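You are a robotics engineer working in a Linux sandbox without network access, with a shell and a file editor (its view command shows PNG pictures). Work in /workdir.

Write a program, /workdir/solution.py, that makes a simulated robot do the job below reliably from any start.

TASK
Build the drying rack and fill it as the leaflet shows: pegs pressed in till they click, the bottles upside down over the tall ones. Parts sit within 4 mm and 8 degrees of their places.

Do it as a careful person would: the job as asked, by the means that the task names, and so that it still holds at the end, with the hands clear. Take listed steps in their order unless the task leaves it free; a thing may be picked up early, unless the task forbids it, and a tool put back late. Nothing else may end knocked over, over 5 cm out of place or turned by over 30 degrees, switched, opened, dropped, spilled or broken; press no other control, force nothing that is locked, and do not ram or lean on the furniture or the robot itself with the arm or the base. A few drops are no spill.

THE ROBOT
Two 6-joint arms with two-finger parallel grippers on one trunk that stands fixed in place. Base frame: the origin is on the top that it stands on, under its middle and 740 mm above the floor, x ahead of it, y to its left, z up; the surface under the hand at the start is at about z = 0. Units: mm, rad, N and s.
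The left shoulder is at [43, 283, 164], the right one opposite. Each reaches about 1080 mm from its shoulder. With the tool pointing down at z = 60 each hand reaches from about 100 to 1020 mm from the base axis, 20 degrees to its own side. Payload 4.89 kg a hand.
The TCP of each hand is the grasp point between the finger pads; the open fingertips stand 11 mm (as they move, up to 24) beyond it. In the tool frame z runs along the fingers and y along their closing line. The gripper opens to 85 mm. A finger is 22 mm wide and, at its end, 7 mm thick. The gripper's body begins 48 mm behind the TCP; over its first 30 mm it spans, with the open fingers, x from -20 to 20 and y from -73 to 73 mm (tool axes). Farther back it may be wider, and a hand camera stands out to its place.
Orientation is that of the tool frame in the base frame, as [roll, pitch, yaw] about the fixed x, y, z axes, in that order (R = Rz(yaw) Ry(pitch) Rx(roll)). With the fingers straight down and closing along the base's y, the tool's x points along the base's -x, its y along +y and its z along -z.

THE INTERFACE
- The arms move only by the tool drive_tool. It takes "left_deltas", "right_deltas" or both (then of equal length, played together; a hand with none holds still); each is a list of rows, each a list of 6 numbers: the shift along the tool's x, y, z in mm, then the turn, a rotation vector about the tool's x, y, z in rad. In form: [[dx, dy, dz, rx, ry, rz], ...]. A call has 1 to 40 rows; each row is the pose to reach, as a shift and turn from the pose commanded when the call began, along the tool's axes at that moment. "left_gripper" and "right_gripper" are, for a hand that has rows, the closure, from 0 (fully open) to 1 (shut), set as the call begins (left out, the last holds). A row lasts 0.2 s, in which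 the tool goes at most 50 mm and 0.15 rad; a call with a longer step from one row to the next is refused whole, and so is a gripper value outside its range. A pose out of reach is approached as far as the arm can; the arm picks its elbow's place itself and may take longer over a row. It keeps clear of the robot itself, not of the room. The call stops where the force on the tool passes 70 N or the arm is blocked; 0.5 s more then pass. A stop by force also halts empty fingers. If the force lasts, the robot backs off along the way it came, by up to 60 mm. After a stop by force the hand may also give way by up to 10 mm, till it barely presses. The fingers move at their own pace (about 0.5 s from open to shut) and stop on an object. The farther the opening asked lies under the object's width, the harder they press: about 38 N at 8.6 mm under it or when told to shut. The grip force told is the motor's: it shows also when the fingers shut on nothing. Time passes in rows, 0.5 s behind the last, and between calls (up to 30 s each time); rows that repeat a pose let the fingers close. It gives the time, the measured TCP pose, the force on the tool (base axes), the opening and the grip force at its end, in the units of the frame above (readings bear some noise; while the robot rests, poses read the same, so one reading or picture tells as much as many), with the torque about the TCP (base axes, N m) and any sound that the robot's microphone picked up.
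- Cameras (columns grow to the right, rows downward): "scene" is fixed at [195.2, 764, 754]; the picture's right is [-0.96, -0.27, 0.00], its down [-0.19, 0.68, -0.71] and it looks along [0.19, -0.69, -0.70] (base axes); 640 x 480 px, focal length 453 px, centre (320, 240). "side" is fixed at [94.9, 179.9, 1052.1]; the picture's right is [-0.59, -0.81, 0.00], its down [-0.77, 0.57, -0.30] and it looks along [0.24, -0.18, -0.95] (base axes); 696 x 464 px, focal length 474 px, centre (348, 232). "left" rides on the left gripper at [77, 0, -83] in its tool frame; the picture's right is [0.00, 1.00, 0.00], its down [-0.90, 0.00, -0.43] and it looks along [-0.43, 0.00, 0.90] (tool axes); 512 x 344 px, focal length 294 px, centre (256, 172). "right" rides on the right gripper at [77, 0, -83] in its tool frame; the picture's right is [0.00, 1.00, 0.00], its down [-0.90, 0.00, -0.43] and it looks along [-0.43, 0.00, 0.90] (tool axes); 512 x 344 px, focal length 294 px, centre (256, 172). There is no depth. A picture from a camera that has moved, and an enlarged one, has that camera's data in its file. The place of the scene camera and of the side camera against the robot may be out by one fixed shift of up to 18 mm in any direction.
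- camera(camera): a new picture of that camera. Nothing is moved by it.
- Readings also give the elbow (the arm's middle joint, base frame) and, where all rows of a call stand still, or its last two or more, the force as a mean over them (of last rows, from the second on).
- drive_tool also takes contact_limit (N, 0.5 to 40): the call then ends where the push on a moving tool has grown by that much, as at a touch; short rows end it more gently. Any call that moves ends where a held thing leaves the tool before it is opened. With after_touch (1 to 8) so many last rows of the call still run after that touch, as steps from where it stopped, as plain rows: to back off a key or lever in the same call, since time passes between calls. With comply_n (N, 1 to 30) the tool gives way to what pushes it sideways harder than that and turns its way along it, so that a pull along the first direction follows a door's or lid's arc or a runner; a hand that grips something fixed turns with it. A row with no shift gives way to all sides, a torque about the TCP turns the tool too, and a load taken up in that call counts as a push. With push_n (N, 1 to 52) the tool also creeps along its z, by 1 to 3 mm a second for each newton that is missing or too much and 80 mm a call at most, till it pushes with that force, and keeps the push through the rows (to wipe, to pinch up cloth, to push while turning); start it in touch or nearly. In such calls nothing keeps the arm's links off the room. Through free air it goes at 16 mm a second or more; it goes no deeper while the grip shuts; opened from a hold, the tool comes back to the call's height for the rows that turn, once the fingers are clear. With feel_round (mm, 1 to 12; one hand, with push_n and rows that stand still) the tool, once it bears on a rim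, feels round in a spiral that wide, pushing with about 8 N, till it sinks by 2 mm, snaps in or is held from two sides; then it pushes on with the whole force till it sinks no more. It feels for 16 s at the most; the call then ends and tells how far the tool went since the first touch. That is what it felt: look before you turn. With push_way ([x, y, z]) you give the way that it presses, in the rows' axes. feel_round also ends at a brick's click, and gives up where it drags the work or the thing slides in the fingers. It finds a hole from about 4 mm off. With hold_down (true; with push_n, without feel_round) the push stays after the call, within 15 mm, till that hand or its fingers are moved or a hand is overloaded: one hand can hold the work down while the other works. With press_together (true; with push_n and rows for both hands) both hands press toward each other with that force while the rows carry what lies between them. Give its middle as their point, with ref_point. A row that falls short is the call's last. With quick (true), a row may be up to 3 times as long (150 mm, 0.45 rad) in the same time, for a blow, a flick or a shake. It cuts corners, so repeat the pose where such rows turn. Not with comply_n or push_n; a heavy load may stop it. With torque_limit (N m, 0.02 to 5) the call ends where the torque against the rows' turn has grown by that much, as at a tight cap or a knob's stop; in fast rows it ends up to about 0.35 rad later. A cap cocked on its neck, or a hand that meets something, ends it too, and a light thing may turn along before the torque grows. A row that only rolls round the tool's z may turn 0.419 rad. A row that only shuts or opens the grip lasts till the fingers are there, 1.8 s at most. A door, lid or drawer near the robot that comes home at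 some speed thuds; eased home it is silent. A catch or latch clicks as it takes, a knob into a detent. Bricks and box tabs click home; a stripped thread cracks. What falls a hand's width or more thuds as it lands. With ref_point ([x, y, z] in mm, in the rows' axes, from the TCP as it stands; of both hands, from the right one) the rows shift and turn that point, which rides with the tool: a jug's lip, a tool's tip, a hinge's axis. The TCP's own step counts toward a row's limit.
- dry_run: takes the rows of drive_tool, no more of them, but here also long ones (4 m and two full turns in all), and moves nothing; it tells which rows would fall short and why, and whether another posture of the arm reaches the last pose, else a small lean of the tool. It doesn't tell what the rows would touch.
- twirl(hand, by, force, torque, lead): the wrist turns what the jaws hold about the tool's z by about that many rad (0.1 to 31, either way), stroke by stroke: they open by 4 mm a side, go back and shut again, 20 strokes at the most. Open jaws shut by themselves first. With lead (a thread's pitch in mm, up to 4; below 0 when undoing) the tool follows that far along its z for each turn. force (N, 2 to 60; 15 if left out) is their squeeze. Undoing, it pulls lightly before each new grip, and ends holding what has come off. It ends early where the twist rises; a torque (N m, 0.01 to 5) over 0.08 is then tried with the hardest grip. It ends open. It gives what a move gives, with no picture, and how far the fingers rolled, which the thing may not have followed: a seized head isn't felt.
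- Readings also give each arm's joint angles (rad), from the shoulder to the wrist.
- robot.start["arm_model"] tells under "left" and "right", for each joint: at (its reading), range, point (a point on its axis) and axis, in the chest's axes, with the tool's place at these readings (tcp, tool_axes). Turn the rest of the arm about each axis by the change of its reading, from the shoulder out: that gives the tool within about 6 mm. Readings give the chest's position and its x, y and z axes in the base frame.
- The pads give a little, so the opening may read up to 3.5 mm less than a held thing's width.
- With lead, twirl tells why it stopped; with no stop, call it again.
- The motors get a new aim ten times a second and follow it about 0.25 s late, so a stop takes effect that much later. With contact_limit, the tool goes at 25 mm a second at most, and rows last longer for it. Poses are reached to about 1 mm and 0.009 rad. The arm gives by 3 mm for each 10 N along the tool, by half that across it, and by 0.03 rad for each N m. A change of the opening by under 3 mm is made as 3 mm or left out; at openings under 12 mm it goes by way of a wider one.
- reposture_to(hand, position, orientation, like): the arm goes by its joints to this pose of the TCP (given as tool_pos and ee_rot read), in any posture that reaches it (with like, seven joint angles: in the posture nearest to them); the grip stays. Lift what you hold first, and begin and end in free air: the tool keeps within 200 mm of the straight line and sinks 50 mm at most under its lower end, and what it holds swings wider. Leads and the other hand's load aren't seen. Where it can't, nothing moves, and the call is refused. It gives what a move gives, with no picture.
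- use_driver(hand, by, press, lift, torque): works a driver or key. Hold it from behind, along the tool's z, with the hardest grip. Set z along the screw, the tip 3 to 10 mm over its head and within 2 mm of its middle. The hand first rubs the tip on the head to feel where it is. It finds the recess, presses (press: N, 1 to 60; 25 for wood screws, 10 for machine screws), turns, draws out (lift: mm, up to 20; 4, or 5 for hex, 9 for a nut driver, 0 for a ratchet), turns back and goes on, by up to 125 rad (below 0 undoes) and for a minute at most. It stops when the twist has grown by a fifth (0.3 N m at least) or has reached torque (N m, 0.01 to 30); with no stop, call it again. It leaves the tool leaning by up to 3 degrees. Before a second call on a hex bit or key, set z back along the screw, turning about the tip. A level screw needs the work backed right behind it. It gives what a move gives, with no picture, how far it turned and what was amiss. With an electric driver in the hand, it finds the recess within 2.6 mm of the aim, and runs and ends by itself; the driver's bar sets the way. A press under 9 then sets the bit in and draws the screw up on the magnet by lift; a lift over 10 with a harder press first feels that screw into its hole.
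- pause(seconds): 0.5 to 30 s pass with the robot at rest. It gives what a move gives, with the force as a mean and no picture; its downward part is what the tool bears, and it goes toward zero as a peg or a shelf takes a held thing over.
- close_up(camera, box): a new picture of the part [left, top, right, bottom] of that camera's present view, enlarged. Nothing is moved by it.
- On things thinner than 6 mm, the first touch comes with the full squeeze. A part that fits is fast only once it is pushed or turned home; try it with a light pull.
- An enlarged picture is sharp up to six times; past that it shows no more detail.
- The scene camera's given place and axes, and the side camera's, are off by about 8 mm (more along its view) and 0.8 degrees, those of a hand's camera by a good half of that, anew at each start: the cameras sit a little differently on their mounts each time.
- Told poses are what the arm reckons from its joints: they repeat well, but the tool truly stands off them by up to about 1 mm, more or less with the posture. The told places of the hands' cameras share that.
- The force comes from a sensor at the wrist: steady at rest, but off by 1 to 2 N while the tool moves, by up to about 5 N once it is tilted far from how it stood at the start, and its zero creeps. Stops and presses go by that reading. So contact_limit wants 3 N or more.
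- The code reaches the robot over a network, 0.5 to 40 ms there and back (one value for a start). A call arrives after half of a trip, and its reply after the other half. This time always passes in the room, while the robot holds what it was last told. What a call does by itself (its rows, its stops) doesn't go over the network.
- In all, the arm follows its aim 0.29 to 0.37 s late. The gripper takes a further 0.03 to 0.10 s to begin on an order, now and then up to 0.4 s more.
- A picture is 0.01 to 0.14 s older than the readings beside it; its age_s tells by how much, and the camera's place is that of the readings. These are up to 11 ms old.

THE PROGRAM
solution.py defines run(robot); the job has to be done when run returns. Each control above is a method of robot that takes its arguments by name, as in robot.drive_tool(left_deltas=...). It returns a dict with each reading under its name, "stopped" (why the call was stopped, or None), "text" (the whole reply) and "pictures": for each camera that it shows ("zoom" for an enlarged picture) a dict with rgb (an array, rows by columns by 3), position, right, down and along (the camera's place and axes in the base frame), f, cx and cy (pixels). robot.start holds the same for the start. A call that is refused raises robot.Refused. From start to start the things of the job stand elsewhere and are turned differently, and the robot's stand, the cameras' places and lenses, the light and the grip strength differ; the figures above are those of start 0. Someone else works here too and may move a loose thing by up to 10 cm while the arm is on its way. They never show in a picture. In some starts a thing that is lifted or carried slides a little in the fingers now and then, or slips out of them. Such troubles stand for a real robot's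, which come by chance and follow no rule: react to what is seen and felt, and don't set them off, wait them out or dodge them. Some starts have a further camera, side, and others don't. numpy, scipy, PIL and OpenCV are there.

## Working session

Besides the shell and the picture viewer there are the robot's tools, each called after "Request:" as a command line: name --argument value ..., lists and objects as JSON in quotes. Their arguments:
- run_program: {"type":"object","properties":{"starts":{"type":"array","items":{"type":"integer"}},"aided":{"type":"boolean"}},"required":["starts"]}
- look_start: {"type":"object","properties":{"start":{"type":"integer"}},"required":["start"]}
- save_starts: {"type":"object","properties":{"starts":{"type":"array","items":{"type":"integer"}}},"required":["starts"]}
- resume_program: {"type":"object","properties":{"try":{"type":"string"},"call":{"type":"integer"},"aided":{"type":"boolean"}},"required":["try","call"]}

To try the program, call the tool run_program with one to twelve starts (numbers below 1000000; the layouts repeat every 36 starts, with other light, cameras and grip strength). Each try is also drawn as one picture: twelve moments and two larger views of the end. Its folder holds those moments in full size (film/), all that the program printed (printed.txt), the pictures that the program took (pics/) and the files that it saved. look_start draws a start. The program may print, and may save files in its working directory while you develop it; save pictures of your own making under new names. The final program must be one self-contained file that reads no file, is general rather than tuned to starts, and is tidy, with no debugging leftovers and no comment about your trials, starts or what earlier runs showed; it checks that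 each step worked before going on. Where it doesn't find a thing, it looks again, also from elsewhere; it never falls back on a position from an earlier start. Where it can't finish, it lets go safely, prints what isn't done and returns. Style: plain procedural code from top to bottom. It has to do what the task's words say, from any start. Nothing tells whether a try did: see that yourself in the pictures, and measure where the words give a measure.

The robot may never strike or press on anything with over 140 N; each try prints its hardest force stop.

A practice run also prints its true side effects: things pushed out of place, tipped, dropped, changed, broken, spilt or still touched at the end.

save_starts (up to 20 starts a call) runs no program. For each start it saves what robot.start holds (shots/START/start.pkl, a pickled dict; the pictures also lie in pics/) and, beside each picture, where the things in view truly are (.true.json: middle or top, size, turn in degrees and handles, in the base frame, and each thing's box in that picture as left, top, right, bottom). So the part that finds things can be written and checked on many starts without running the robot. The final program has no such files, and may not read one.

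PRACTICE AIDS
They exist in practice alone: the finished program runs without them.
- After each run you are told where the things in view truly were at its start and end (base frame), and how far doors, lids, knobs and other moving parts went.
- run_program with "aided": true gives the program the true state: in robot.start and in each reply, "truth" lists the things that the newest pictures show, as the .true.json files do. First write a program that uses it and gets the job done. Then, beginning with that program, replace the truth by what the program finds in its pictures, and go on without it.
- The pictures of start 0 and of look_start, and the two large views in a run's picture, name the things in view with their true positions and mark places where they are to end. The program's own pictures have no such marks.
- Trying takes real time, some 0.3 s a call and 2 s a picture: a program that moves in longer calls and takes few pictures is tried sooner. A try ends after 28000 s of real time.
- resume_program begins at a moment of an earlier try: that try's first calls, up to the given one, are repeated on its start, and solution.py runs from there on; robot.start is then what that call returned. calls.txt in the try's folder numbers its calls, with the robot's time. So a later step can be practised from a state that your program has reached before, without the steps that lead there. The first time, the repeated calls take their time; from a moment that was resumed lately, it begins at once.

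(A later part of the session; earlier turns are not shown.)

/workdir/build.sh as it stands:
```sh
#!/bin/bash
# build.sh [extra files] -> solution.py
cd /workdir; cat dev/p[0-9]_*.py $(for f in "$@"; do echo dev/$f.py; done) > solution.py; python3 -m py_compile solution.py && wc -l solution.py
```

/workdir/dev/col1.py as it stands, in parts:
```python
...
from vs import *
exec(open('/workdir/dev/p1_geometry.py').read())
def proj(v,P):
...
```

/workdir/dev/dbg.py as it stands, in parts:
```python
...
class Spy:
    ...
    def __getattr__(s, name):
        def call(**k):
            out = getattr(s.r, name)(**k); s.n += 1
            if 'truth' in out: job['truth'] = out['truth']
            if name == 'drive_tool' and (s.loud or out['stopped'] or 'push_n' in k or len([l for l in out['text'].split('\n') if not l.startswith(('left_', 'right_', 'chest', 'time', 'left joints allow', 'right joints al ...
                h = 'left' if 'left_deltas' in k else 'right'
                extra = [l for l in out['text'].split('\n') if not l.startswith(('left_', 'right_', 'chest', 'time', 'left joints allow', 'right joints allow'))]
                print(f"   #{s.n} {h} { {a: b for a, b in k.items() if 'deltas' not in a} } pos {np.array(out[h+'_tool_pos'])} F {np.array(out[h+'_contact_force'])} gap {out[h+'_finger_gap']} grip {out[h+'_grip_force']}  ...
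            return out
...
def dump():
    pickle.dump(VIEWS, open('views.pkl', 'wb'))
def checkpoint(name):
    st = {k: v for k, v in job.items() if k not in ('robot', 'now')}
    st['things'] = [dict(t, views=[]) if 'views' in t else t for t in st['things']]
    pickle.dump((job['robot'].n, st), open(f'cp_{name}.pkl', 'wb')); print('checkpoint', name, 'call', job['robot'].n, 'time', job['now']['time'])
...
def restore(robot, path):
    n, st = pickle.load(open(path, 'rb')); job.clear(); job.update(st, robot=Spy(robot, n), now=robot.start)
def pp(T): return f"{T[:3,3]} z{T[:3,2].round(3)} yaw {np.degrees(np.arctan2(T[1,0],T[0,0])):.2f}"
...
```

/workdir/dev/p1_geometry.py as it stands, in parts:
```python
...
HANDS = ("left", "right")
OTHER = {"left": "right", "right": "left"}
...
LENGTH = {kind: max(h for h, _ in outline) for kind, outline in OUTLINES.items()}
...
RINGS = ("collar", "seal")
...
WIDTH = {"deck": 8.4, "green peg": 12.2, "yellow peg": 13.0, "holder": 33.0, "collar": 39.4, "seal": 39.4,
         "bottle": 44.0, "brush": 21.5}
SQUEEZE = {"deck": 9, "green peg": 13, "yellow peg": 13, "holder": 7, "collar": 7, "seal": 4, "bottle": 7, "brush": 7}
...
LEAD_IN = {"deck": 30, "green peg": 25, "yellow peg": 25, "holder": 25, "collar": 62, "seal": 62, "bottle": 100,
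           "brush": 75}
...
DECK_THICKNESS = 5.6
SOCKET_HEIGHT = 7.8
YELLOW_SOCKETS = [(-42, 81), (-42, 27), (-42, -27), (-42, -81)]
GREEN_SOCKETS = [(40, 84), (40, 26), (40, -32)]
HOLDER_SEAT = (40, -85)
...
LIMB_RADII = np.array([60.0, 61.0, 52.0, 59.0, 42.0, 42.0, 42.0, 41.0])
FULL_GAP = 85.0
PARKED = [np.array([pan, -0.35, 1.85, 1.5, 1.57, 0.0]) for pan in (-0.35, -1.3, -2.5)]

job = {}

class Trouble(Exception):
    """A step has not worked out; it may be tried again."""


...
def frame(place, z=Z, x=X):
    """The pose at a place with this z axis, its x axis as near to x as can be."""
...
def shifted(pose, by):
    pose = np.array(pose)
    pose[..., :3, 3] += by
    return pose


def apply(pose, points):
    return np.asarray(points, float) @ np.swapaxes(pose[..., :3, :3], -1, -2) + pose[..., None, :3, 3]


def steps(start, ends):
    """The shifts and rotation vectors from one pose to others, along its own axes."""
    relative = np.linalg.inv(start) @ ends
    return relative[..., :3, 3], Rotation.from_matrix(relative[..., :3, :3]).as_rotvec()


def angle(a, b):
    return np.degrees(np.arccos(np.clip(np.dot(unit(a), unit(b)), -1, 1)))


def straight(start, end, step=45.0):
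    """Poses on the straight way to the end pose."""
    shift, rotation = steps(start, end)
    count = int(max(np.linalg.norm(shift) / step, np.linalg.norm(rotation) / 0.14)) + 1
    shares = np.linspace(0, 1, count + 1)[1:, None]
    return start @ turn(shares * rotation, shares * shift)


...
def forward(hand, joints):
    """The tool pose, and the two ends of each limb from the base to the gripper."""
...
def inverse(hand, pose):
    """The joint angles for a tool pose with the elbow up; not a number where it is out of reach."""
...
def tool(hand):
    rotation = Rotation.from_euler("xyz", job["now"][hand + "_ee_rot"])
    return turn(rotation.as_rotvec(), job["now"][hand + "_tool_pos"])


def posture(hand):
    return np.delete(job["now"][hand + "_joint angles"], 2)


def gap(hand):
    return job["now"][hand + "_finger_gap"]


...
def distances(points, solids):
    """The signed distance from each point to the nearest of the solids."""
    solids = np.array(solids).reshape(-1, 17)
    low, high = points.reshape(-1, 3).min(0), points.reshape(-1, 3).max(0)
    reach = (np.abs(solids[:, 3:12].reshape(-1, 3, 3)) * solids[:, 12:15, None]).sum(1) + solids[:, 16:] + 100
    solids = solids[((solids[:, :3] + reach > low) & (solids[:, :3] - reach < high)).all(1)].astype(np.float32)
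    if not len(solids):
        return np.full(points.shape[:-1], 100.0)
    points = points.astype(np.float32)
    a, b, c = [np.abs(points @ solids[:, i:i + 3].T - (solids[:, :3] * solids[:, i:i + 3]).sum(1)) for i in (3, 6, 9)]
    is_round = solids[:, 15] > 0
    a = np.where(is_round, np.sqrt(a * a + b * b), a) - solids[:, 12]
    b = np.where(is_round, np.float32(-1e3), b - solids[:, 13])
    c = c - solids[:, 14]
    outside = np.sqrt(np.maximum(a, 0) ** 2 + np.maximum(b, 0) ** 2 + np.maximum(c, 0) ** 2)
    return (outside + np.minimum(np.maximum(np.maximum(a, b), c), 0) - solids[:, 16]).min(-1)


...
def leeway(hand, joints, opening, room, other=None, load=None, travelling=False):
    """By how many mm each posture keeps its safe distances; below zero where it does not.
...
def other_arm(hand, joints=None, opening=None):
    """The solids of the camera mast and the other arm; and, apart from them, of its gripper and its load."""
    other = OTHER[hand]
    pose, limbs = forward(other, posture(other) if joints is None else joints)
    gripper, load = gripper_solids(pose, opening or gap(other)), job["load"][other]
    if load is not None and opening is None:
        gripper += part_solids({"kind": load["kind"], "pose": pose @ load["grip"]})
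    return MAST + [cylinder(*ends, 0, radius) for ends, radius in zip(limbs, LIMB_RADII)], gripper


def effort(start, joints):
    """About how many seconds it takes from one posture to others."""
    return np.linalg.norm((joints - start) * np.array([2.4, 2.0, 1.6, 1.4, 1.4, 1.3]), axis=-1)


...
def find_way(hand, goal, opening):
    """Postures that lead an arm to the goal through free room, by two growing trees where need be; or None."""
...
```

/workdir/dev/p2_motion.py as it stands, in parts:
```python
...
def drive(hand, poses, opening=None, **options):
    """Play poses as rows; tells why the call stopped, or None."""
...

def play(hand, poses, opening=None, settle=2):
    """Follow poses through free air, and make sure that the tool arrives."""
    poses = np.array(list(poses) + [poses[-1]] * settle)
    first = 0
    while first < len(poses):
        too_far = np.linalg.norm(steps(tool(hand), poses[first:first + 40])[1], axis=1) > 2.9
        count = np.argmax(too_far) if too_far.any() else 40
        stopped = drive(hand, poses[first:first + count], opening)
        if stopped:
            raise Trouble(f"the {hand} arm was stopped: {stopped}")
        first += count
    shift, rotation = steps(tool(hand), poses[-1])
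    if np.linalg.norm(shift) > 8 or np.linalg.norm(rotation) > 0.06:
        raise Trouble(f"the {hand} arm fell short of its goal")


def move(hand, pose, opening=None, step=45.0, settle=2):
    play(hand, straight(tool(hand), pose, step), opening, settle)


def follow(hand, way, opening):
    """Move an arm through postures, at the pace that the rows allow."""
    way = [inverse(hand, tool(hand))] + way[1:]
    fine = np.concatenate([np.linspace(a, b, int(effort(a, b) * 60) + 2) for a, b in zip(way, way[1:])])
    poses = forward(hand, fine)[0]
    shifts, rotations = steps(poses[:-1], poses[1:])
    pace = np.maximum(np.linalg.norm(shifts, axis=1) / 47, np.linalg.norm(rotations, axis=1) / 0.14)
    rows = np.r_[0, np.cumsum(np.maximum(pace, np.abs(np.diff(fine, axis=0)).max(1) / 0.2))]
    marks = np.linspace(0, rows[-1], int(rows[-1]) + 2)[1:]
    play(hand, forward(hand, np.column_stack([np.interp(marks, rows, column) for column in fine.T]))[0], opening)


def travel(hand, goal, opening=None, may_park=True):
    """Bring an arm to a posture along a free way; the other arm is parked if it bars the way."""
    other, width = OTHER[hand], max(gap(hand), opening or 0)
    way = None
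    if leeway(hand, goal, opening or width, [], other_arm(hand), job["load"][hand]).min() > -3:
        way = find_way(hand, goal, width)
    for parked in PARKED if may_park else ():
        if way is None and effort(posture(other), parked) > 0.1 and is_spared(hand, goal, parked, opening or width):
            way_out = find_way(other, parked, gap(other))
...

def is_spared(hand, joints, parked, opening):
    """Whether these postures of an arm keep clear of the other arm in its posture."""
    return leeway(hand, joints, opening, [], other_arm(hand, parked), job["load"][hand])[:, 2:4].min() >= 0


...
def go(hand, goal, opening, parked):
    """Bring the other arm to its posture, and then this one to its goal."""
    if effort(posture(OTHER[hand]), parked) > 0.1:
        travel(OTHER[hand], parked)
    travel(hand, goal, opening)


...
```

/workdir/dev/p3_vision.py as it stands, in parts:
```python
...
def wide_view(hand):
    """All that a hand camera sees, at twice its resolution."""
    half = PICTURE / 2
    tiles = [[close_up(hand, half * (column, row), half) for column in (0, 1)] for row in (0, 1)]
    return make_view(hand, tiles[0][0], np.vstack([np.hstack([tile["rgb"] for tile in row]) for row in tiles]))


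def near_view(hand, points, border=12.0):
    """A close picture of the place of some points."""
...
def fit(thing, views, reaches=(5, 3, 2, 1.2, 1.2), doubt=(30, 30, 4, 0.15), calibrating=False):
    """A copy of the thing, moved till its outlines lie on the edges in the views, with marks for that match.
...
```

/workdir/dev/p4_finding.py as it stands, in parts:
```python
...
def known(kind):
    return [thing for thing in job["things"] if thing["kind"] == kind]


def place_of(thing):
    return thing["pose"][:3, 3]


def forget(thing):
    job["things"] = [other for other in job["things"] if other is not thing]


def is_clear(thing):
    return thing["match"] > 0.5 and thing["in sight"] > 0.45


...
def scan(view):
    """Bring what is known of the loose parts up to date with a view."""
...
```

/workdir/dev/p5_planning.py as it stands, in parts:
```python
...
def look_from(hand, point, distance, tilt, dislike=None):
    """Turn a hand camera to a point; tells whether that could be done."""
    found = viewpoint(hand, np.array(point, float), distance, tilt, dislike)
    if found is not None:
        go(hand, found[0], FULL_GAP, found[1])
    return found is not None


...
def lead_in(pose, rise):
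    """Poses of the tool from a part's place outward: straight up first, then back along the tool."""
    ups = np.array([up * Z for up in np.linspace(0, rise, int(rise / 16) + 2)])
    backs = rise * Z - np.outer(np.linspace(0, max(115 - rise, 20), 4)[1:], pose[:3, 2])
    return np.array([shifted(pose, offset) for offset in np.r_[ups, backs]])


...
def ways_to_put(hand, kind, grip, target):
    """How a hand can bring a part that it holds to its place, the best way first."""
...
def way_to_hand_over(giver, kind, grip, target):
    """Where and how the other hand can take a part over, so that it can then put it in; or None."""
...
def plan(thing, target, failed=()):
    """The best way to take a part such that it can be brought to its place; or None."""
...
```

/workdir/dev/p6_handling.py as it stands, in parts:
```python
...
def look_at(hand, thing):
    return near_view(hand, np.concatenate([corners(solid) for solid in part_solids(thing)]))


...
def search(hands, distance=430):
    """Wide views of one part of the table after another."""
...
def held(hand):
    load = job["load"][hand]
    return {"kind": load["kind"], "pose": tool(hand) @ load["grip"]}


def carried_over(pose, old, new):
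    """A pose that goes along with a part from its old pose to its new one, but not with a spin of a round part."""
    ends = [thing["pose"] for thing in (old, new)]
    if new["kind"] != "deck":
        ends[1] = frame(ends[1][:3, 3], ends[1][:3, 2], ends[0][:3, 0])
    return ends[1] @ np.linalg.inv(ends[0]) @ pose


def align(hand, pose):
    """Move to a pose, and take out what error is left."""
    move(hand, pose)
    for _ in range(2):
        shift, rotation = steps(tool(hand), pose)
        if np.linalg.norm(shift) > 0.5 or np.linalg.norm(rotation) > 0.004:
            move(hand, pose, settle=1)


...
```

```bash
cd /workdir; python3 - <<'E'
p='dev/p1_geometry.py'; s=open(p).read()
s=s.replace("solids[:, 16:] + 100\n","solids[:, 16:] + FAR\n").replace("return np.full(points.shape[:-1], 100.0)","return np.full(points.shape[:-1], FAR)")
s=s.replace("FULL_GAP = 85.0\n","LIMB_BERTHS = np.array([0.0, 0.0, 15.0, 22.0, 22.0, 22.0, 22.0, 22.0])\nFULL_GAP = 85.0\nFAR = 130.0\n")
s=s.replace("for ends, radius in zip(limbs, LIMB_RADII)], gripper","for ends, radius in zip(limbs, LIMB_RADII + LIMB_BERTHS)], gripper")
s=s.replace("SOCKET_HEIGHT = 7.8\n","DECK_LEVEL = 23.6\nSOCKET_HEIGHT = 7.8\n")
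s=s.replace('''class Trouble(Exception):
    """A step has not worked out; it may be tried again."""
''','''class Trouble(Exception):
    """A step has not worked out; it may be tried again."""
''')
open(p,'w').write(s)
p='dev/p2_motion.py'; s=open(p).read()
a=s.index("def play("); b=s.index("def is_spared")
s=s[:a]+'''def play(hand, poses, opening=None, settle=2):
    """Follow poses through free air; tells whether the tool has arrived."""
    poses = np.array(list(poses) + [poses[-1]] * settle)
    first = 0
    while first < len(poses):
        too_far = np.linalg.norm(steps(tool(hand), poses[first:first + 40])[1], axis=1) > 2.9
        count = np.argmax(too_far) if too_far.any() else len(too_far)
        stopped = drive(hand, poses[first:first + count], opening)
        if stopped:
            raise Trouble(f"the {hand} arm was stopped: {stopped}")
        first += count
        shift, rotation = steps(tool(hand), poses[first - 1])
        if np.linalg.norm(shift) > 8 or np.linalg.norm(rotation) > 0.06:
            return False
    return True


def move(hand, poses, opening=None):
    """Go straight from one pose to the next."""
    poses = [tool(hand)] + list(poses)
    if not play(hand, np.concatenate([straight(a, b) for a, b in zip(poses, poses[1:])]), opening):
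        raise Trouble(f"the {hand} arm fell short of its goal")


def align(hand, pose):
    """Move to a pose, and take out what error is left."""
    for _ in range(4):
        shift, rotation = steps(tool(hand), pose)
        if np.linalg.norm(shift) > 0.5 or np.linalg.norm(rotation) > 0.005:
            move(hand, [pose])


def follow(hand, goal, opening=None):
    """Move an arm to a posture along a free way, at the pace that the rows allow; tells whether it got there."""
    way = find_way(hand, goal, max(gap(hand), opening or 0))
    if way is None:
        return False
    way = [inverse(hand, tool(hand))] + way[1:]
    fine = np.concatenate([np.linspace(a, b, int(effort(a, b) * 60) + 2) for a, b in zip(way, way[1:])])
    poses = forward(hand, fine)[0]
    shifts, rotations = steps(poses[:-1], poses[1:])
    pace = np.maximum(np.linalg.norm(shifts, axis=1) / 47, np.linalg.norm(rotations, axis=1) / 0.14)
    rows = np.r_[0, np.cumsum(np.maximum(pace, np.abs(np.diff(fine, axis=0)).max(1) / 0.2))]
    marks = np.linspace(0, rows[-1], int(rows[-1]) + 2)[1:]
    return play(hand, forward(hand, np.column_stack([np.interp(marks, rows, q) for q in fine.T]))[0], opening)


def travel(hand, goal, opening=None, parked=None):
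    """Bring an arm to a posture. The other arm is first brought to its own, and parked if it still bars the way."""
    other = OTHER[hand]
    postures = [posture(other) if parked is None else parked] + (PARKED if job["load"][other] is None else [])
    for parked in postures:
        if is_spared(hand, goal, parked, opening or gap(hand), -3):
            ready = (effort(posture(other), parked) < 0.1
                     or is_spared(other, parked, posture(hand), gap(other), -3) and follow(other, parked)
                     or follow(hand, PARKED[0]) and follow(other, parked))
            if ready and follow(hand, goal, opening):
                return
    raise Trouble(f"there is no free way for the {hand} arm")


def is_spared(hand, joints, parked, opening, least=0):
    """Whether these postures of an arm keep clear of the other arm in its posture."""
    return leeway(hand, joints, opening, [], other_arm(hand, parked), job["load"][hand])[:, 2:4].min() >= least


def aside(hand, joints, opening):
    """A posture of the other arm that leaves room for these postures: its present one or a parked one; or None."""
    postures = [posture(OTHER[hand])] + PARKED
    return next((parked for parked in postures if is_spared(hand, joints, parked, opening)), None)


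def set_gap(hand, opening):
    drive(hand, [tool(hand)] * 2, opening)


def creep(hand, poses, limit=5.0):
    """Move slowly through poses, up to a touch; tells whether there was none."""
    poses = [tool(hand)] + list(poses)
    rows = np.concatenate([straight(a, b, 4.5) for a, b in zip(poses, poses[1:])])
    return not any(drive(hand, rows[first:first + 40], contact_limit=limit) for first in range(0, len(rows), 40))
'''
open(p,'w').write(s)
p='dev/p5_planning.py'; s=open(p).read()
s=s.replace("go(hand, found[0], FULL_GAP, found[1])","travel(hand, found[0], FULL_GAP, found[1])")
open(p,'w').write(s)
p='dev/p6_handling.py'; s=open(p).read()
s=s[:s.index("def align(hand")]
s+='''def change(old, new):
    """By how many mm and degrees a part has moved."""
    return np.linalg.norm(place_of(new) - place_of(old)), angle(old["pose"][:3, 2], new["pose"][:3, 2])


def is_gripped(hand, kind):
    return -min(SQUEEZE[kind] - 0.5, 4.5) < gap(hand) - WIDTH[kind] < 3


def note_grip(hand, thing):
    """Note how a hand holds a part, which the pads have brought into the middle between them."""
    grip = np.linalg.inv(tool(hand)) @ thing["pose"]
    if thing["kind"] != "deck":
        grip = frame(grip[:3, 3] * (1, 0, 1), grip[:3, 2] * (1, 0, 1))
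    job["load"][hand] = {"kind": thing["kind"], "grip": grip}


def check_grip(hand, closely=False):
    """Make sure that a hand still has its part, and see how it holds it; the other hand helps if in doubt."""
    expected = held(hand)
    if not is_gripped(hand, expected["kind"]):
        job["load"][hand] = None
        raise Trouble(f"the {expected['kind']} has slipped out of the {hand} hand")
    views = [look_at(hand, expected)]
    found = fit(expected, views, (4, 2, 1.2, 1.2), (2, 2, 2, 0.05))
    print("   grip", expected["kind"], np.hstack(steps(tool(hand), found["pose"]))[:3] - job["load"][hand]["grip"][:3, 3], np.round(change(expected, found), 1), round(found["match"], 2), round(found["in sight"], 2))


def choose(kind, target, failed):
    """A loose part of a kind, and the way to take it; the table is searched if none is known."""
    for view in itertools.chain([None], search(HANDS)):
        if view is not None:
            scan(view)
        loose = [thing for thing in known(kind) if "views" in thing]
        choices = []
        for thing in sorted(loose, key=lambda thing: np.linalg.norm(place_of(thing) - target[:3, 3])):
            way = plan(thing, target, failed)
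            if way is not None and way["use"] != "lay aside":
                return thing, way
            choices += [(thing, way)] * (way is not None)
        if choices:
            return choices[0]
    raise Trouble(f"no {kind} was found that can be taken")


def look_from_the_side(hand, thing):
    axis = thing["pose"][:3, 2]
    if look_from(hand, place_of(thing), 230, 35, lambda lenses: 6 * np.abs(lenses[:, :3, 2] @ axis)):
        scan(wide_view(hand))


def take(kind, target, failed):
    """Pick up a part; tells which hand has it."""
    thing, way = choose(kind, target, failed)
    for _ in range(4):
        seen = thing, way["hand"]
        look_from_the_side(way["hand"], thing)
        thing, way = choose(kind, target, failed)
        if thing is seen[0] and way["hand"] == seen[1]:
            break
    hand, pose = way["hand"], way["pose"]
    print(" take", kind, pp(thing["pose"]), hand, way["use"], pp(pose), way["opening"])
    travel(hand, way["joints"][-1], way["opening"], way["parked"])
    planned, views = dict(thing), [view for view in thing["views"] if view["hand"] == hand][-1:]
    for out in (None, 55):
        if out:
            creep(hand, [p for p in lead_in(pose, LEAD_IN[kind]) if np.linalg.norm((p - pose)[:3, 3]) > out][::-1])
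        views.append(look_at(hand, thing))
        if not is_clear(fit(thing, views[-1:], (4, 2, 1.5), (4, 4, 3, 0.1))):
            forget(thing)
            move(hand, [forward(hand, way["joints"][-1])[0]])
            scan(wide_view(hand))
            raise Trouble(f"the {kind} is no longer where it was")
        thing.update(fit(thing, views, (3, 2, 1.2, 1.2)), views=views[-2:])
        pose = carried_over(way["pose"], planned, thing)
    print("   seen", pp(thing["pose"]), np.round(change(planned, thing), 1), round(thing["match"], 2))
    path = lead_in(pose, LEAD_IN[kind])
    near = [p for p in path if np.linalg.norm((p - pose)[:3, 3]) <= 55]
    align(hand, near[-1])
    creep(hand, near[-2::-1])
    if np.linalg.norm((tool(hand) - pose)[:3, 3]) < 3:
        set_gap(hand, max(WIDTH[kind] - SQUEEZE[kind], 0))
    print("   closed", steps(pose, tool(hand))[0], gap(hand), job["now"][hand + "_grip_force"], job["now"][hand + "_contact_force"])
    if not is_gripped(hand, kind):
        failed.append((hand, pose))
        set_gap(hand, way["opening"])
        move(hand, path[1:])
        raise Trouble(f"the fingers have missed the {kind}")
    forget(thing)
    note_grip(hand, thing)
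    move(hand, lead_in(tool(hand), LEAD_IN[kind])[1:])
    check_grip(hand)
    return hand


def hand_over(giver, meeting):
    """Pass a part to the other hand."""
    taker, kind = OTHER[giver], job["load"][giver]["kind"]
    travel(giver, meeting["giver"], None, aside(giver, meeting["giver"], gap(giver)))
    travel(taker, meeting["taker"], meeting["opening"])
    check_grip(giver)
    expected, pose = held(giver), tool(giver) @ meeting["relative"]
    found = fit(expected, [look_at(taker, expected), look_at(giver, expected)], doubt=(5, 5, 5, 0.1))
    print("   hand over", place_of(found) - place_of(expected), np.round(change(expected, found), 1), round(found["match"], 2), round(found["in sight"], 2))
    pose = carried_over(pose, expected, found)
    align(taker, shifted(pose, -45 * pose[:3, 2]))
    creep(taker, [pose])
    set_gap(taker, max(WIDTH[kind] - SQUEEZE[kind], 0))
    print("   closed", steps(pose, tool(taker))[0], gap(taker), job["now"][taker + "_contact_force"])
    if not is_gripped(taker, kind):
        set_gap(taker, meeting["opening"])
        move(taker, [shifted(pose, -70 * pose[:3, 2])])
        raise Trouble(f"the {taker} hand has missed the {kind}")
    note_grip(taker, found)
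    job["load"][giver] = None
    set_gap(giver, meeting["opening"])
    move(giver, [shifted(tool(giver), -70 * tool(giver)[:3, 2])])
    check_grip(taker)
    return taker


def place_for(kind, seat):
    """The pose of a part in the finished rack."""
    if kind == "deck":
        return shifted(known("tray")[0]["pose"], DECK_LEVEL * Z)
    return known("deck")[0]["pose"] @ frame((*seat, LENGTH[kind] / 2 + 3 * (kind == "brush")))


def press(hand, force, **options):
    """Push the tool straight down."""
    drive(hand, [tool(hand)] * 10, push_n=force, push_way=(-tool(hand)[2, :3]).tolist(), **options)


def put(hand, seat, way):
    """Bring the part that a hand holds to its place, and let it go."""
    kind = job["load"][hand]["kind"]
    travel(hand, way["joints"][-1], None, way["parked"])
    check_grip(hand)
    if kind != "deck":
        deck = known("deck")[0]
        found = fit(deck, [wide_view(hand)], (3, 2, 1.2), (3, 3, 0.1, 0.001))
        print("   deck", pp(found["pose"]), round(found["match"], 2), round(found["in sight"], 2))
        if found["match"] > 0.5:
            deck.update(found)
    target = {"kind": kind, "pose": place_for(kind, seat)}
    pose = carried_over(way["pose"], {"pose": way["pose"] @ job["load"][hand]["grip"]}, target)
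    path = lead_in(pose, LEAD_IN[kind])

    def height():
        return place_of(held(hand))[2] - place_of(target)[2]

    move(hand, path[:-5:-1])
    align(hand, path[-4])
    creep(hand, [shifted(pose, -4 * Z)])
    print("   touch", place_of(held(hand)) - place_of(target))
    if height() > (6.5 if "peg" in kind else 3) and kind not in RINGS + ("bottle", "brush"):
        press(hand, 10, feel_round=4)
        print("   felt", place_of(held(hand)) - place_of(target))
    if "peg" in kind:
        press(hand, 45)
        print("   pressed", place_of(held(hand)) - place_of(target))
    job["load"][hand] = None
    set_gap(hand, way["opening"])
    move(hand, lead_in(tool(hand), LEAD_IN[kind])[1:])
    found = fit(target, [look_at(hand, target)], doubt=(30, 30, 2, 0.1))
    print("   placed", place_of(found) - place_of(target), np.round(change(target, found), 1), round(found["match"], 2), round(found["in sight"], 2))
    job["things"].append(target)


def install(kind, seat):
    target = place_for(kind, seat)
    hand = take(kind, target, [])
    grip = job["load"][hand]["grip"]
    way = next(ways_to_put(hand, kind, grip, target), None) if angle(grip[:3, 2], -Z) < 60 else None
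    if way is None:
        hand = hand_over(hand, way_to_hand_over(hand, kind, grip, target))
        way = next(ways_to_put(hand, kind, job["load"][hand]["grip"], target), None)
    put(hand, seat, way)


STEPS = ([("green peg", seat) for seat in GREEN_SOCKETS] + [("yellow peg", seat) for seat in YELLOW_SOCKETS]
         + [("holder", HOLDER_SEAT)] + [("collar", seat) for seat in YELLOW_SOCKETS[:2]]
         + [("seal", seat) for seat in YELLOW_SOCKETS[2:]] + [("bottle", seat) for seat in GREEN_SOCKETS]
         + [("brush", HOLDER_SEAT)])
'''
open(p,'w').write(s)
E
cat > dev/e7.py <<'E'
def run(robot):
    restore(robot, '/workdir/runs/011_start24/cp_surveyed.pkl')
    try:
        for i, (kind, seat) in enumerate(STEPS[:4]):
            install(kind, seat); checkpoint(i)
    finally:
        dump()
E
./build.sh dbg e7
```

```text
1519 solution.py
```

Request:
resume_program --try "011_start24" --call 158

```text
start 24: the program crashed; ended at 159 s after 29 calls; force stops 0; side effects: none; picture: runs/013_start24/film.png
truly, at the start (base frame, mm): white peg deck middle [410.0, 250.0, 24.0], turned -90.0 degrees; small blue bottle middle [451.0, -223.0, 62.0], turned -92.0 degrees; small blue bottle middle [483.0, -496.0, 21.0], turned 174.0 degrees; small blue bottle middle [473.0, -353.0, 62.0], turned 160.0 degrees; black collar middle [270.0, 292.0, 15.0], turned -74.0 degrees; orange seal middle [315.0, -200.0, 17.0], turned -90.0 degrees; black collar middle [188.0, 190.0, 14.0], turned 88.0 degrees; orange seal middle [315.0, -275.0, 17.0], turned -90.0 degrees; teal brush holder middle [144.0, -278.0, 16.0], turned 86.0 degrees; pink neck brush middle [382.0, -355.0, 70.0], turned -90.0 degrees; tall green peg middle [230.0,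 -190.0, 51.0], turned -90.0 degrees; tall green peg middle [230.0, -245.0, 51.0], turned -90.0 degrees; tall green peg middle [230.0, -300.0, 51.0], turned -90.0 degrees; short yellow peg middle [177.0, 295.0, 8.0], turned -43.0 degrees; short yellow peg middle [246.0, 235.0, 12.0], turned -142.0 degrees; short yellow peg middle [277.0, 356.0, 12.0], turned -56.0 degrees
truly, at the end (base frame, mm): white peg deck middle [321.0, -20.0, 36.0], turned -90.0 degrees; small blue bottle middle [451.0, -223.0, 62.0], turned -92.0 degrees; small blue bottle middle [483.0, -496.0, 21.0], turned 174.0 degrees; small blue bottle middle [473.0, -353.0, 62.0], turned 160.0 degrees; black collar middle [270.0, 292.0, 15.0], turned -74.0 degrees; orange seal middle [315.0, -200.0, 17.0], turned -90.0 degrees; black collar middle [188.0, 190.0, 13.0], turned 88.0 degrees; orange seal middle [315.0, -275.0, 17.0], turned -90.0 degrees; teal brush holder middle [144.0, -278.0, 16.0], turned 86.0 degrees; pink neck brush middle [382.0, -355.0, 70.0], turned -90.0 degrees; tall green peg middle [361.0, 64.0, 67.0], turned -67.0 degrees; tall green peg middle [230.0, -245.0, 51.0], turned -90.0 degrees; tall green peg middle [230.0, -300.0, 51.0], turned -90.0 degrees; short yellow peg middle [177.0, 295.0, 8.0], turned -52.0 degrees; short yellow peg middle [246.0, 235.0, 12.0], turned -142.0 degrees; short yellow peg middle [277.0, 356.0, 12.0], turned -56.0 degrees
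 take green peg [ 229.35 -189.88   49.32] z[-0.01  0.    1.  ] yaw 0.16 right put [ 229.28 -189.88   55.51] z[ 0.01 -0.   -1.  ] yaw -142.29 20.2
   seen [ 230.27 -190.03   50.27] z[0. 0. 1.] yaw 0.12 [1.3 0.8] 0.89
   closed [-0.15 -0.47 -0.43] 12.8 32.9 [-0.3, -0.2, 1.1]
   grip green peg [ 0.51 -0.55 -0.03] [0.8 0.7] 0.78 0.28
   grip green peg [ 0.59 -0.38  0.1 ] [0.7 0.7] 0.82 0.28
   deck [320.09 -19.78  23.74] z[-0.  0.  1.] yaw -0.29 0.89 0.62
   #184 right {'contact_limit': 5.0} pos [360.7  64.6  78.9] F [-0.1  0.  -0.3] gap 12.8 grip 32.7 | stopped in row 7 (right hand): the force on the tool changed by as much as was asked; the commanded pose now lies on the row's line, as far along as the tool got
   touch [0.29 0.34 5.58]
   #185 right {'push_n': 45, 'push_way': [0.0019999986666667, 0.006592592648516606, 0.9999762685821618]} pos [362.1  65.6  61.2] F [-5.3 -3.6 45.6] gap 12.8 grip 32.8 | heard: snap
   pressed [  1.71   1.39 -12.12]
Traceback (most recent call last):
  File "solution.py", line 1517, in run
    install(kind, seat); checkpoint(i)
    ~~~~~~~^^^^^^^^^^^^
  File "solution.py", line 1465, in install
    put(hand, seat, way)
    ~~~^^^^^^^^^^^^^^^^^
  File "solution.py", line 1451, in put
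    move(hand, lead_in(tool(hand), LEAD_IN[kind])[1:])
    ~~~~^^^^^^^^^^^^^^^^^^^^^^^^^^^^^^^^^^^^^^^^^^^^^^
  File "solution.py", line 478, in move
    raise Trouble(f"the {hand} arm fell short of its goal")
<run_path>.Trouble: the right arm fell short of its goal
```

```bash
cd /workdir; tail -6 runs/013_start24/calls.txt; cat > dev/e8.py <<'E'
def run(robot):
    restore(robot, '/workdir/runs/011_start24/cp_surveyed.pkl'); job['robot'].loud = True
    hand = 'right'
    print(robot.start['text'])
    look = lambda: near_view(hand, apply(tool(hand), [[0, 0, -30], [0, 0, 70]]))
    try:
        look()
        for f in (10, 20, 30, 45):
            press(hand, f); look()
            job['now'] = robot.pause(seconds=0.5); print('   pause', job['now']['right_tool_pos'], job['now']['right_contact_force'], list(job['now']))
        set_gap(hand, 20); look()
        drive(hand, [tool(hand)] * 2)
        drive(hand, [shifted(tool(hand), 10 * Z)] * 3)
        drive(hand, [shifted(tool(hand), 30 * Z)] * 3); look()
    finally:
        dump()
E
./build.sh dbg e8
```

```text
182 148.2 s close_up
183 150.2 s drive_tool
184 152.1 s drive_tool
185 154.7 s drive_tool
186 157.4 s drive_tool
187 159.4 s drive_tool
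1528 solution.py
```

Request:
resume_program --try "013_start24" --call 184

```text
start 24: the program ran to its end; ended at 172 s after 19 calls; force stops 0; side effects: none; picture: runs/014_start24/film.png
truly, at the start (base frame, mm): white peg deck middle [410.0, 250.0, 24.0], turned -90.0 degrees; small blue bottle middle [451.0, -223.0, 62.0], turned -92.0 degrees; small blue bottle middle [483.0, -496.0, 21.0], turned 174.0 degrees; small blue bottle middle [473.0, -353.0, 62.0], turned 160.0 degrees; black collar middle [270.0, 292.0, 15.0], turned -74.0 degrees; orange seal middle [315.0, -200.0, 17.0], turned -90.0 degrees; black collar middle [188.0, 190.0, 14.0], turned 88.0 degrees; orange seal middle [315.0, -275.0, 17.0], turned -90.0 degrees; teal brush holder middle [144.0, -278.0, 16.0], turned 86.0 degrees; pink neck brush middle [382.0, -355.0, 70.0], turned -90.0 degrees; tall green peg middle [230.0, -190.0, 51.0], turned -90.0 degrees; tall green peg middle [230.0, -245.0, 51.0], turned -90.0 degrees; tall green peg middle [230.0, -300.0, 51.0], turned -90.0 degrees; short yellow peg middle [177.0, 295.0, 8.0], turned -43.0 degrees; short yellow peg middle [246.0, 235.0, 12.0], turned -142.0 degrees; short yellow peg middle [277.0, 356.0, 12.0], turned -56.0 degrees
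truly, at the end (base frame, mm): white peg deck middle [322.0, -19.0, 36.0], turned -90.0 degrees; small blue bottle middle [451.0, -223.0, 62.0], turned -92.0 degrees; small blue bottle middle [483.0, -496.0, 21.0], turned 174.0 degrees; small blue bottle middle [473.0, -353.0, 62.0], turned 160.0 degrees; black collar middle [270.0, 292.0, 15.0], turned -74.0 degrees; orange seal middle [315.0, -200.0, 17.0], turned -90.0 degrees; black collar middle [188.0, 190.0, 13.0], turned 88.0 degrees; orange seal middle [315.0, -275.0, 17.0], turned -90.0 degrees; teal brush holder middle [144.0, -278.0, 16.0], turned 86.0 degrees; pink neck brush middle [382.0, -355.0, 70.0], turned -90.0 degrees; tall green peg middle [362.0, 64.0, 67.0], turned -67.0 degrees; tall green peg middle [230.0, -245.0, 51.0], turned -90.0 degrees; tall green peg middle [230.0, -300.0, 51.0], turned -90.0 degrees; short yellow peg middle [177.0, 296.0, 8.0], turned -97.0 degrees; short yellow peg middle [246.0, 235.0, 12.0], turned -142.0 degrees; short yellow peg middle [277.0, 356.0, 12.0], turned -56.0 degrees
ft_grip_force', 'left_joint angles', 'left_elbow', 'right_tool_pos', 'right_ee_rot', 'right_contact_force', 'right_mean force', 'right_moment', 'right_finger_gap', 'right_grip_force', 'right_joint angles', 'right_elbow', 'chest position', 'chest axes', 'pictures']
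   #162 right {'push_n': 20, 'push_way': [0.001999998666667051, 0.007592565454140108, 0.9999691760025198]} pos [361.7  64.3  76.7] F [-2.  -1.3 19. ] gap 12.8 grip 32.7 | 
   pause [361.7, 64.3, 76.6] [-1.6, -1.1, 18.8] ['stopped', 'text', 'time', 'left_tool_pos', 'left_ee_rot', 'left_contact_force', 'left_mean force', 'left_moment', 'left_finger_gap', 'left_grip_force', 'left_joint angles', 'left_elbow', 'right_tool_pos', 'right_ee_rot', 'right_contact_force', 'right_mean force', 'right_moment', 'right_finger_gap', 'right_grip_force', 'right_joint angles', 'right_elbow', 'chest position', 'chest axes', 'pictures']
   #164 right {'push_n': 30, 'push_way': [0.006999942833473421, 0.006592444315540637, 0.9999537691704922]} pos [362.   64.7  72.4] F [-2.7 -2.4 29.7] gap 12.8 grip 32.6 | heard: snap
   pause [362.1, 64.8, 72.4] [-2.5, -2.3, 29.7] ['stopped', 'text', 'time', 'left_tool_pos', 'left_ee_rot', 'left_contact_force', 'left_mean force', 'left_moment', 'left_finger_gap', 'left_grip_force', 'left_joint angles', 'left_elbow', 'right_tool_pos', 'right_ee_rot', 'right_contact_force', 'right_mean force', 'right_moment', 'right_finger_gap', 'right_grip_force', 'right_joint angles', 'right_elbow', 'chest position', 'chest axes', 'pictures']
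   #166 right {'push_n': 45, 'push_way': [0.008999878500492407, 0.006592338834990188, 0.999937769691525]} pos [362.4  65.8  61.1] F [-2.2 -2.8 42.9] gap 12.8 grip 33.1 | 
   pause [362.5, 65.9, 61.1] [-1.7, -2.3, 42.8] ['stopped', 'text', 'time', 'left_tool_pos', 'left_ee_rot', 'left_contact_force', 'left_mean force', 'left_moment', 'left_finger_gap', 'left_grip_force', 'left_joint angles', 'left_elbow', 'right_tool_pos', 'right_ee_rot', 'right_contact_force', 'right_mean force', 'right_moment', 'right_finger_gap', 'right_grip_force', 'right_joint angles', 'right_elbow', 'chest position', 'chest axes', 'pictures']
   #168 right {'right_gripper': 0.7647058823529411} pos [362.5  65.6  61.8] F [-0.3 -0.3  2.3] gap 19.5 grip 0.1 | 
   #170 right {} pos [362.5  65.7  61.8] F [-0.1 -0.2  2.1] gap 19.5 grip 0.1 | 
   #171 right {} pos [362.2  65.3  61.3] F [ 0.6  0.7 20.2] gap 19.5 grip 0.0 | 
   #172 right {} pos [361.   63.6  83.2] F [0.4 0.  0.1] gap 19.5 grip 0.0 |
```

```bash
cd /workdir; python3 - <<'E'
p='dev/p6_handling.py'; s=open(p).read()
s=s.replace('''    """Push the tool straight down."""
    drive(hand, [tool(hand)] * 10, push_n=force, push_way=(-tool(hand)[2, :3]).tolist(), **options)
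''','''    """Push the tool straight down with a force; tells whether a click was heard."""
    drive(hand, [tool(hand)] * 8, push_n=force, push_way=(-tool(hand)[2, :3]).tolist(), **options)
    return any(sound in job["now"]["text"] for sound in ("snap", "click"))
''')
s=s.replace('''        press(hand, 45)
''','''        clicked = any(press(hand, force) for force in (22, 32, 42, 52))
        press(hand, 3)
''')
open(p,'w').write(s)
E
cat > dev/e7.py <<'E'
def run(robot):
    restore(robot, '/workdir/runs/011_start24/cp_surveyed.pkl')
    try:
        for i, (kind, seat) in enumerate(STEPS):
            install(kind, seat); checkpoint(i)
    finally:
        dump()
E
sed -i "s/{ {a: b for a, b in k.items() if 'deltas' not in a} }/{ {a: round(b, 2) for a, b in k.items() if 'deltas' not in a and 'way' not in a} }/; s/\[:400\]/.replace('the force on the tool changed by as much as was asked; the commanded pose now lies on the row\\\\'s line, as far along as the tool got', 'touch')[:300]/" dev/dbg.py; grep -n "touch" dev/dbg.py; ./build.sh dbg e7
```

```text
22:                print(f"   #{s.n} {h} { {a: round(b, 2) for a, b in k.items() if 'deltas' not in a and 'way' not in a} } pos {np.array(out[h+'_tool_pos'])} F {np.array(out[h+'_contact_force'])} gap {out[h+'_finger_gap']} grip {out[h+'_grip_force']} | {' / '.join(extra).replace('the force on the tool changed by as much as was asked; the commanded pose now lies on the row\'s line, as far along as the tool got', 'touch')[:300]}")
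1521 solution.py
```

Request:
resume_program --try "011_start24" --call 158

```text
start 24: the program crashed; ended at 253 s after 86 calls; force stops 0; side effects: none; picture: runs/015_start24/film.png
truly, at the start (base frame, mm): white peg deck middle [410.0, 250.0, 24.0], turned -90.0 degrees; small blue bottle middle [451.0, -223.0, 62.0], turned -92.0 degrees; small blue bottle middle [483.0, -496.0, 21.0], turned 174.0 degrees; small blue bottle middle [473.0, -353.0, 62.0], turned 160.0 degrees; black collar middle [270.0, 292.0, 15.0], turned -74.0 degrees; orange seal middle [315.0, -200.0, 17.0], turned -90.0 degrees; black collar middle [188.0, 190.0, 14.0], turned 88.0 degrees; orange seal middle [315.0, -275.0, 17.0], turned -90.0 degrees; teal brush holder middle [144.0, -278.0, 16.0], turned 86.0 degrees; pink neck brush middle [382.0, -355.0, 70.0], turned -90.0 degrees; tall green peg middle [230.0, -190.0, 51.0], turned -90.0 degrees; tall green peg middle [230.0, -245.0, 51.0], turned -90.0 degrees; tall green peg middle [230.0, -300.0, 51.0], turned -90.0 degrees; short yellow peg middle [177.0, 295.0, 8.0], turned -43.0 degrees; short yellow peg middle [246.0, 235.0, 12.0], turned -142.0 degrees; short yellow peg middle [277.0, 356.0, 12.0], turned -56.0 degrees
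truly, at the end (base frame, mm): white peg deck middle [320.0, -20.0, 36.0], turned -90.0 degrees; small blue bottle middle [451.0, -223.0, 62.0], turned -91.0 degrees; small blue bottle middle [483.0, -496.0, 21.0], turned 174.0 degrees; small blue bottle middle [473.0, -353.0, 62.0], turned 160.0 degrees; black collar middle [270.0, 292.0, 15.0], turned -74.0 degrees; orange seal middle [315.0, -200.0, 17.0], turned -90.0 degrees; black collar middle [188.0, 190.0, 13.0], turned 88.0 degrees; orange seal middle [315.0, -275.0, 17.0], turned -90.0 degrees; teal brush holder middle [144.0, -278.0, 16.0], turned 86.0 degrees; pink neck brush middle [382.0, -355.0, 70.0], turned -90.0 degrees; tall green peg middle [360.0, 64.0, 67.0], turned -66.0 degrees; tall green peg middle [360.0, 6.0, 67.0], turned -68.0 degrees; tall green peg middle [241.0, -343.0, 18.0], turned 57.0 degrees; short yellow peg middle [177.0, 295.0, 8.0], turned -91.0 degrees; short yellow peg middle [246.0, 235.0, 12.0], turned -142.0 degrees; short yellow peg middle [277.0, 356.0, 12.0], turned -56.0 degrees
64   51.97] z[-0. -0.  1.] yaw 0.13 right put [ 230.54 -244.65   58.17] z[ 0.  0. -1.] yaw -141.50 20.2
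   seen [ 230.02 -245.4    50.47] z[0. 0. 1.] yaw 0.13 [1.8 0.2] 0.86
   closed [-0.55 -0.57 -0.03] 12.8 33.0 [-0.6, 0.9, 1.2]
   grip green peg [ 0.19 -0.33 -0.15] [0.4 0.4] 0.81 0.26
   grip green peg [ 0.26 -0.01 -0.12] [0.3 0.7] 0.82 0.25
   deck [319.88 -20.55  23.74] z[-0.  0.  1.] yaw -0.25 0.87 0.78
   #217 right {'contact_limit': 5.0} pos [360.2   6.1  79.4] F [-0.2 -0.3  1.7] gap 12.8 grip 33.6 | stopped in row 7 (right hand): touch
   touch [0.11 0.25 6.36]
   #218 right {'push_n': 22} pos [360.5   6.7  76.5] F [-2.  -4.1 22. ] gap 12.8 grip 32.8 | 
   #219 right {'push_n': 32} pos [361.1   7.   71.4] F [-2.9 -2.7 29.6] gap 12.8 grip 33.3 | heard: snap
   #220 right {'push_n': 3} pos [360.4   6.3  71.9] F [0.7 0.8 4. ] gap 12.8 grip 32.5 | 
   pressed [ 0.32  0.48 -1.14]
   placed [-0.16 -1.95  0.19] [2.  3.9] 0.79 1.0
checkpoint 1 call 223 time 202.9
 take green peg [ 230.46 -298.81   51.98] z[-0.  0.  1.] yaw -0.47 left put [ 230.45 -298.8    58.18] z[ 0. -0. -1.] yaw 109.64 20.2
   seen [ 230.43 -298.65   52.78] z[ 0. -0.  1.] yaw -0.45 [0.8 0.2] 0.89
   closed [-0.2   0.42  0.47] 12.8 32.9 [-0.6, 0.1, 0.6]
   #244 left {} pos [ 230.9 -298.6  173.7] F [-0.8 -0.2  0. ] gap 0.0 grip 26.5 | stopped in row 7 (left hand): the held thing left the tool; the commanded pose is now the measured one
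Traceback (most recent call last):
  File "solution.py", line 1519, in run
    install(kind, seat); checkpoint(i)
    ~~~~~~~^^^^^^^^^^^^
  File "solution.py", line 1461, in install
    hand = take(kind, target, [])
  File "solution.py", line 1378, in take
    move(hand, lead_in(tool(hand), LEAD_IN[kind])[1:])
    ~~~~^^^^^^^^^^^^^^^^^^^^^^^^^^^^^^^^^^^^^^^^^^^^^^
  File "solution.py", line 477, in move
    if not play(hand, np.concatenate([straight(a, b) for a, b in zip(poses, poses[1:])]), opening):
           ~~~~^^^^^^^^^^^^^^^^^^^^^^^^^^^^^^^^^^^^^^^^^^^^^^^^^^^^^^^^^^^^^^^^^^^^^^^^^^^^^^^^^^^
  File "solution.py", line 466, in play
    raise Trouble(f"the {hand} arm was stopped: {stopped}")
<run_path>.Trouble: the left arm was stopped: stopped in row 7 (left hand): the held thing left the tool; the commanded pose is now the measured one
```

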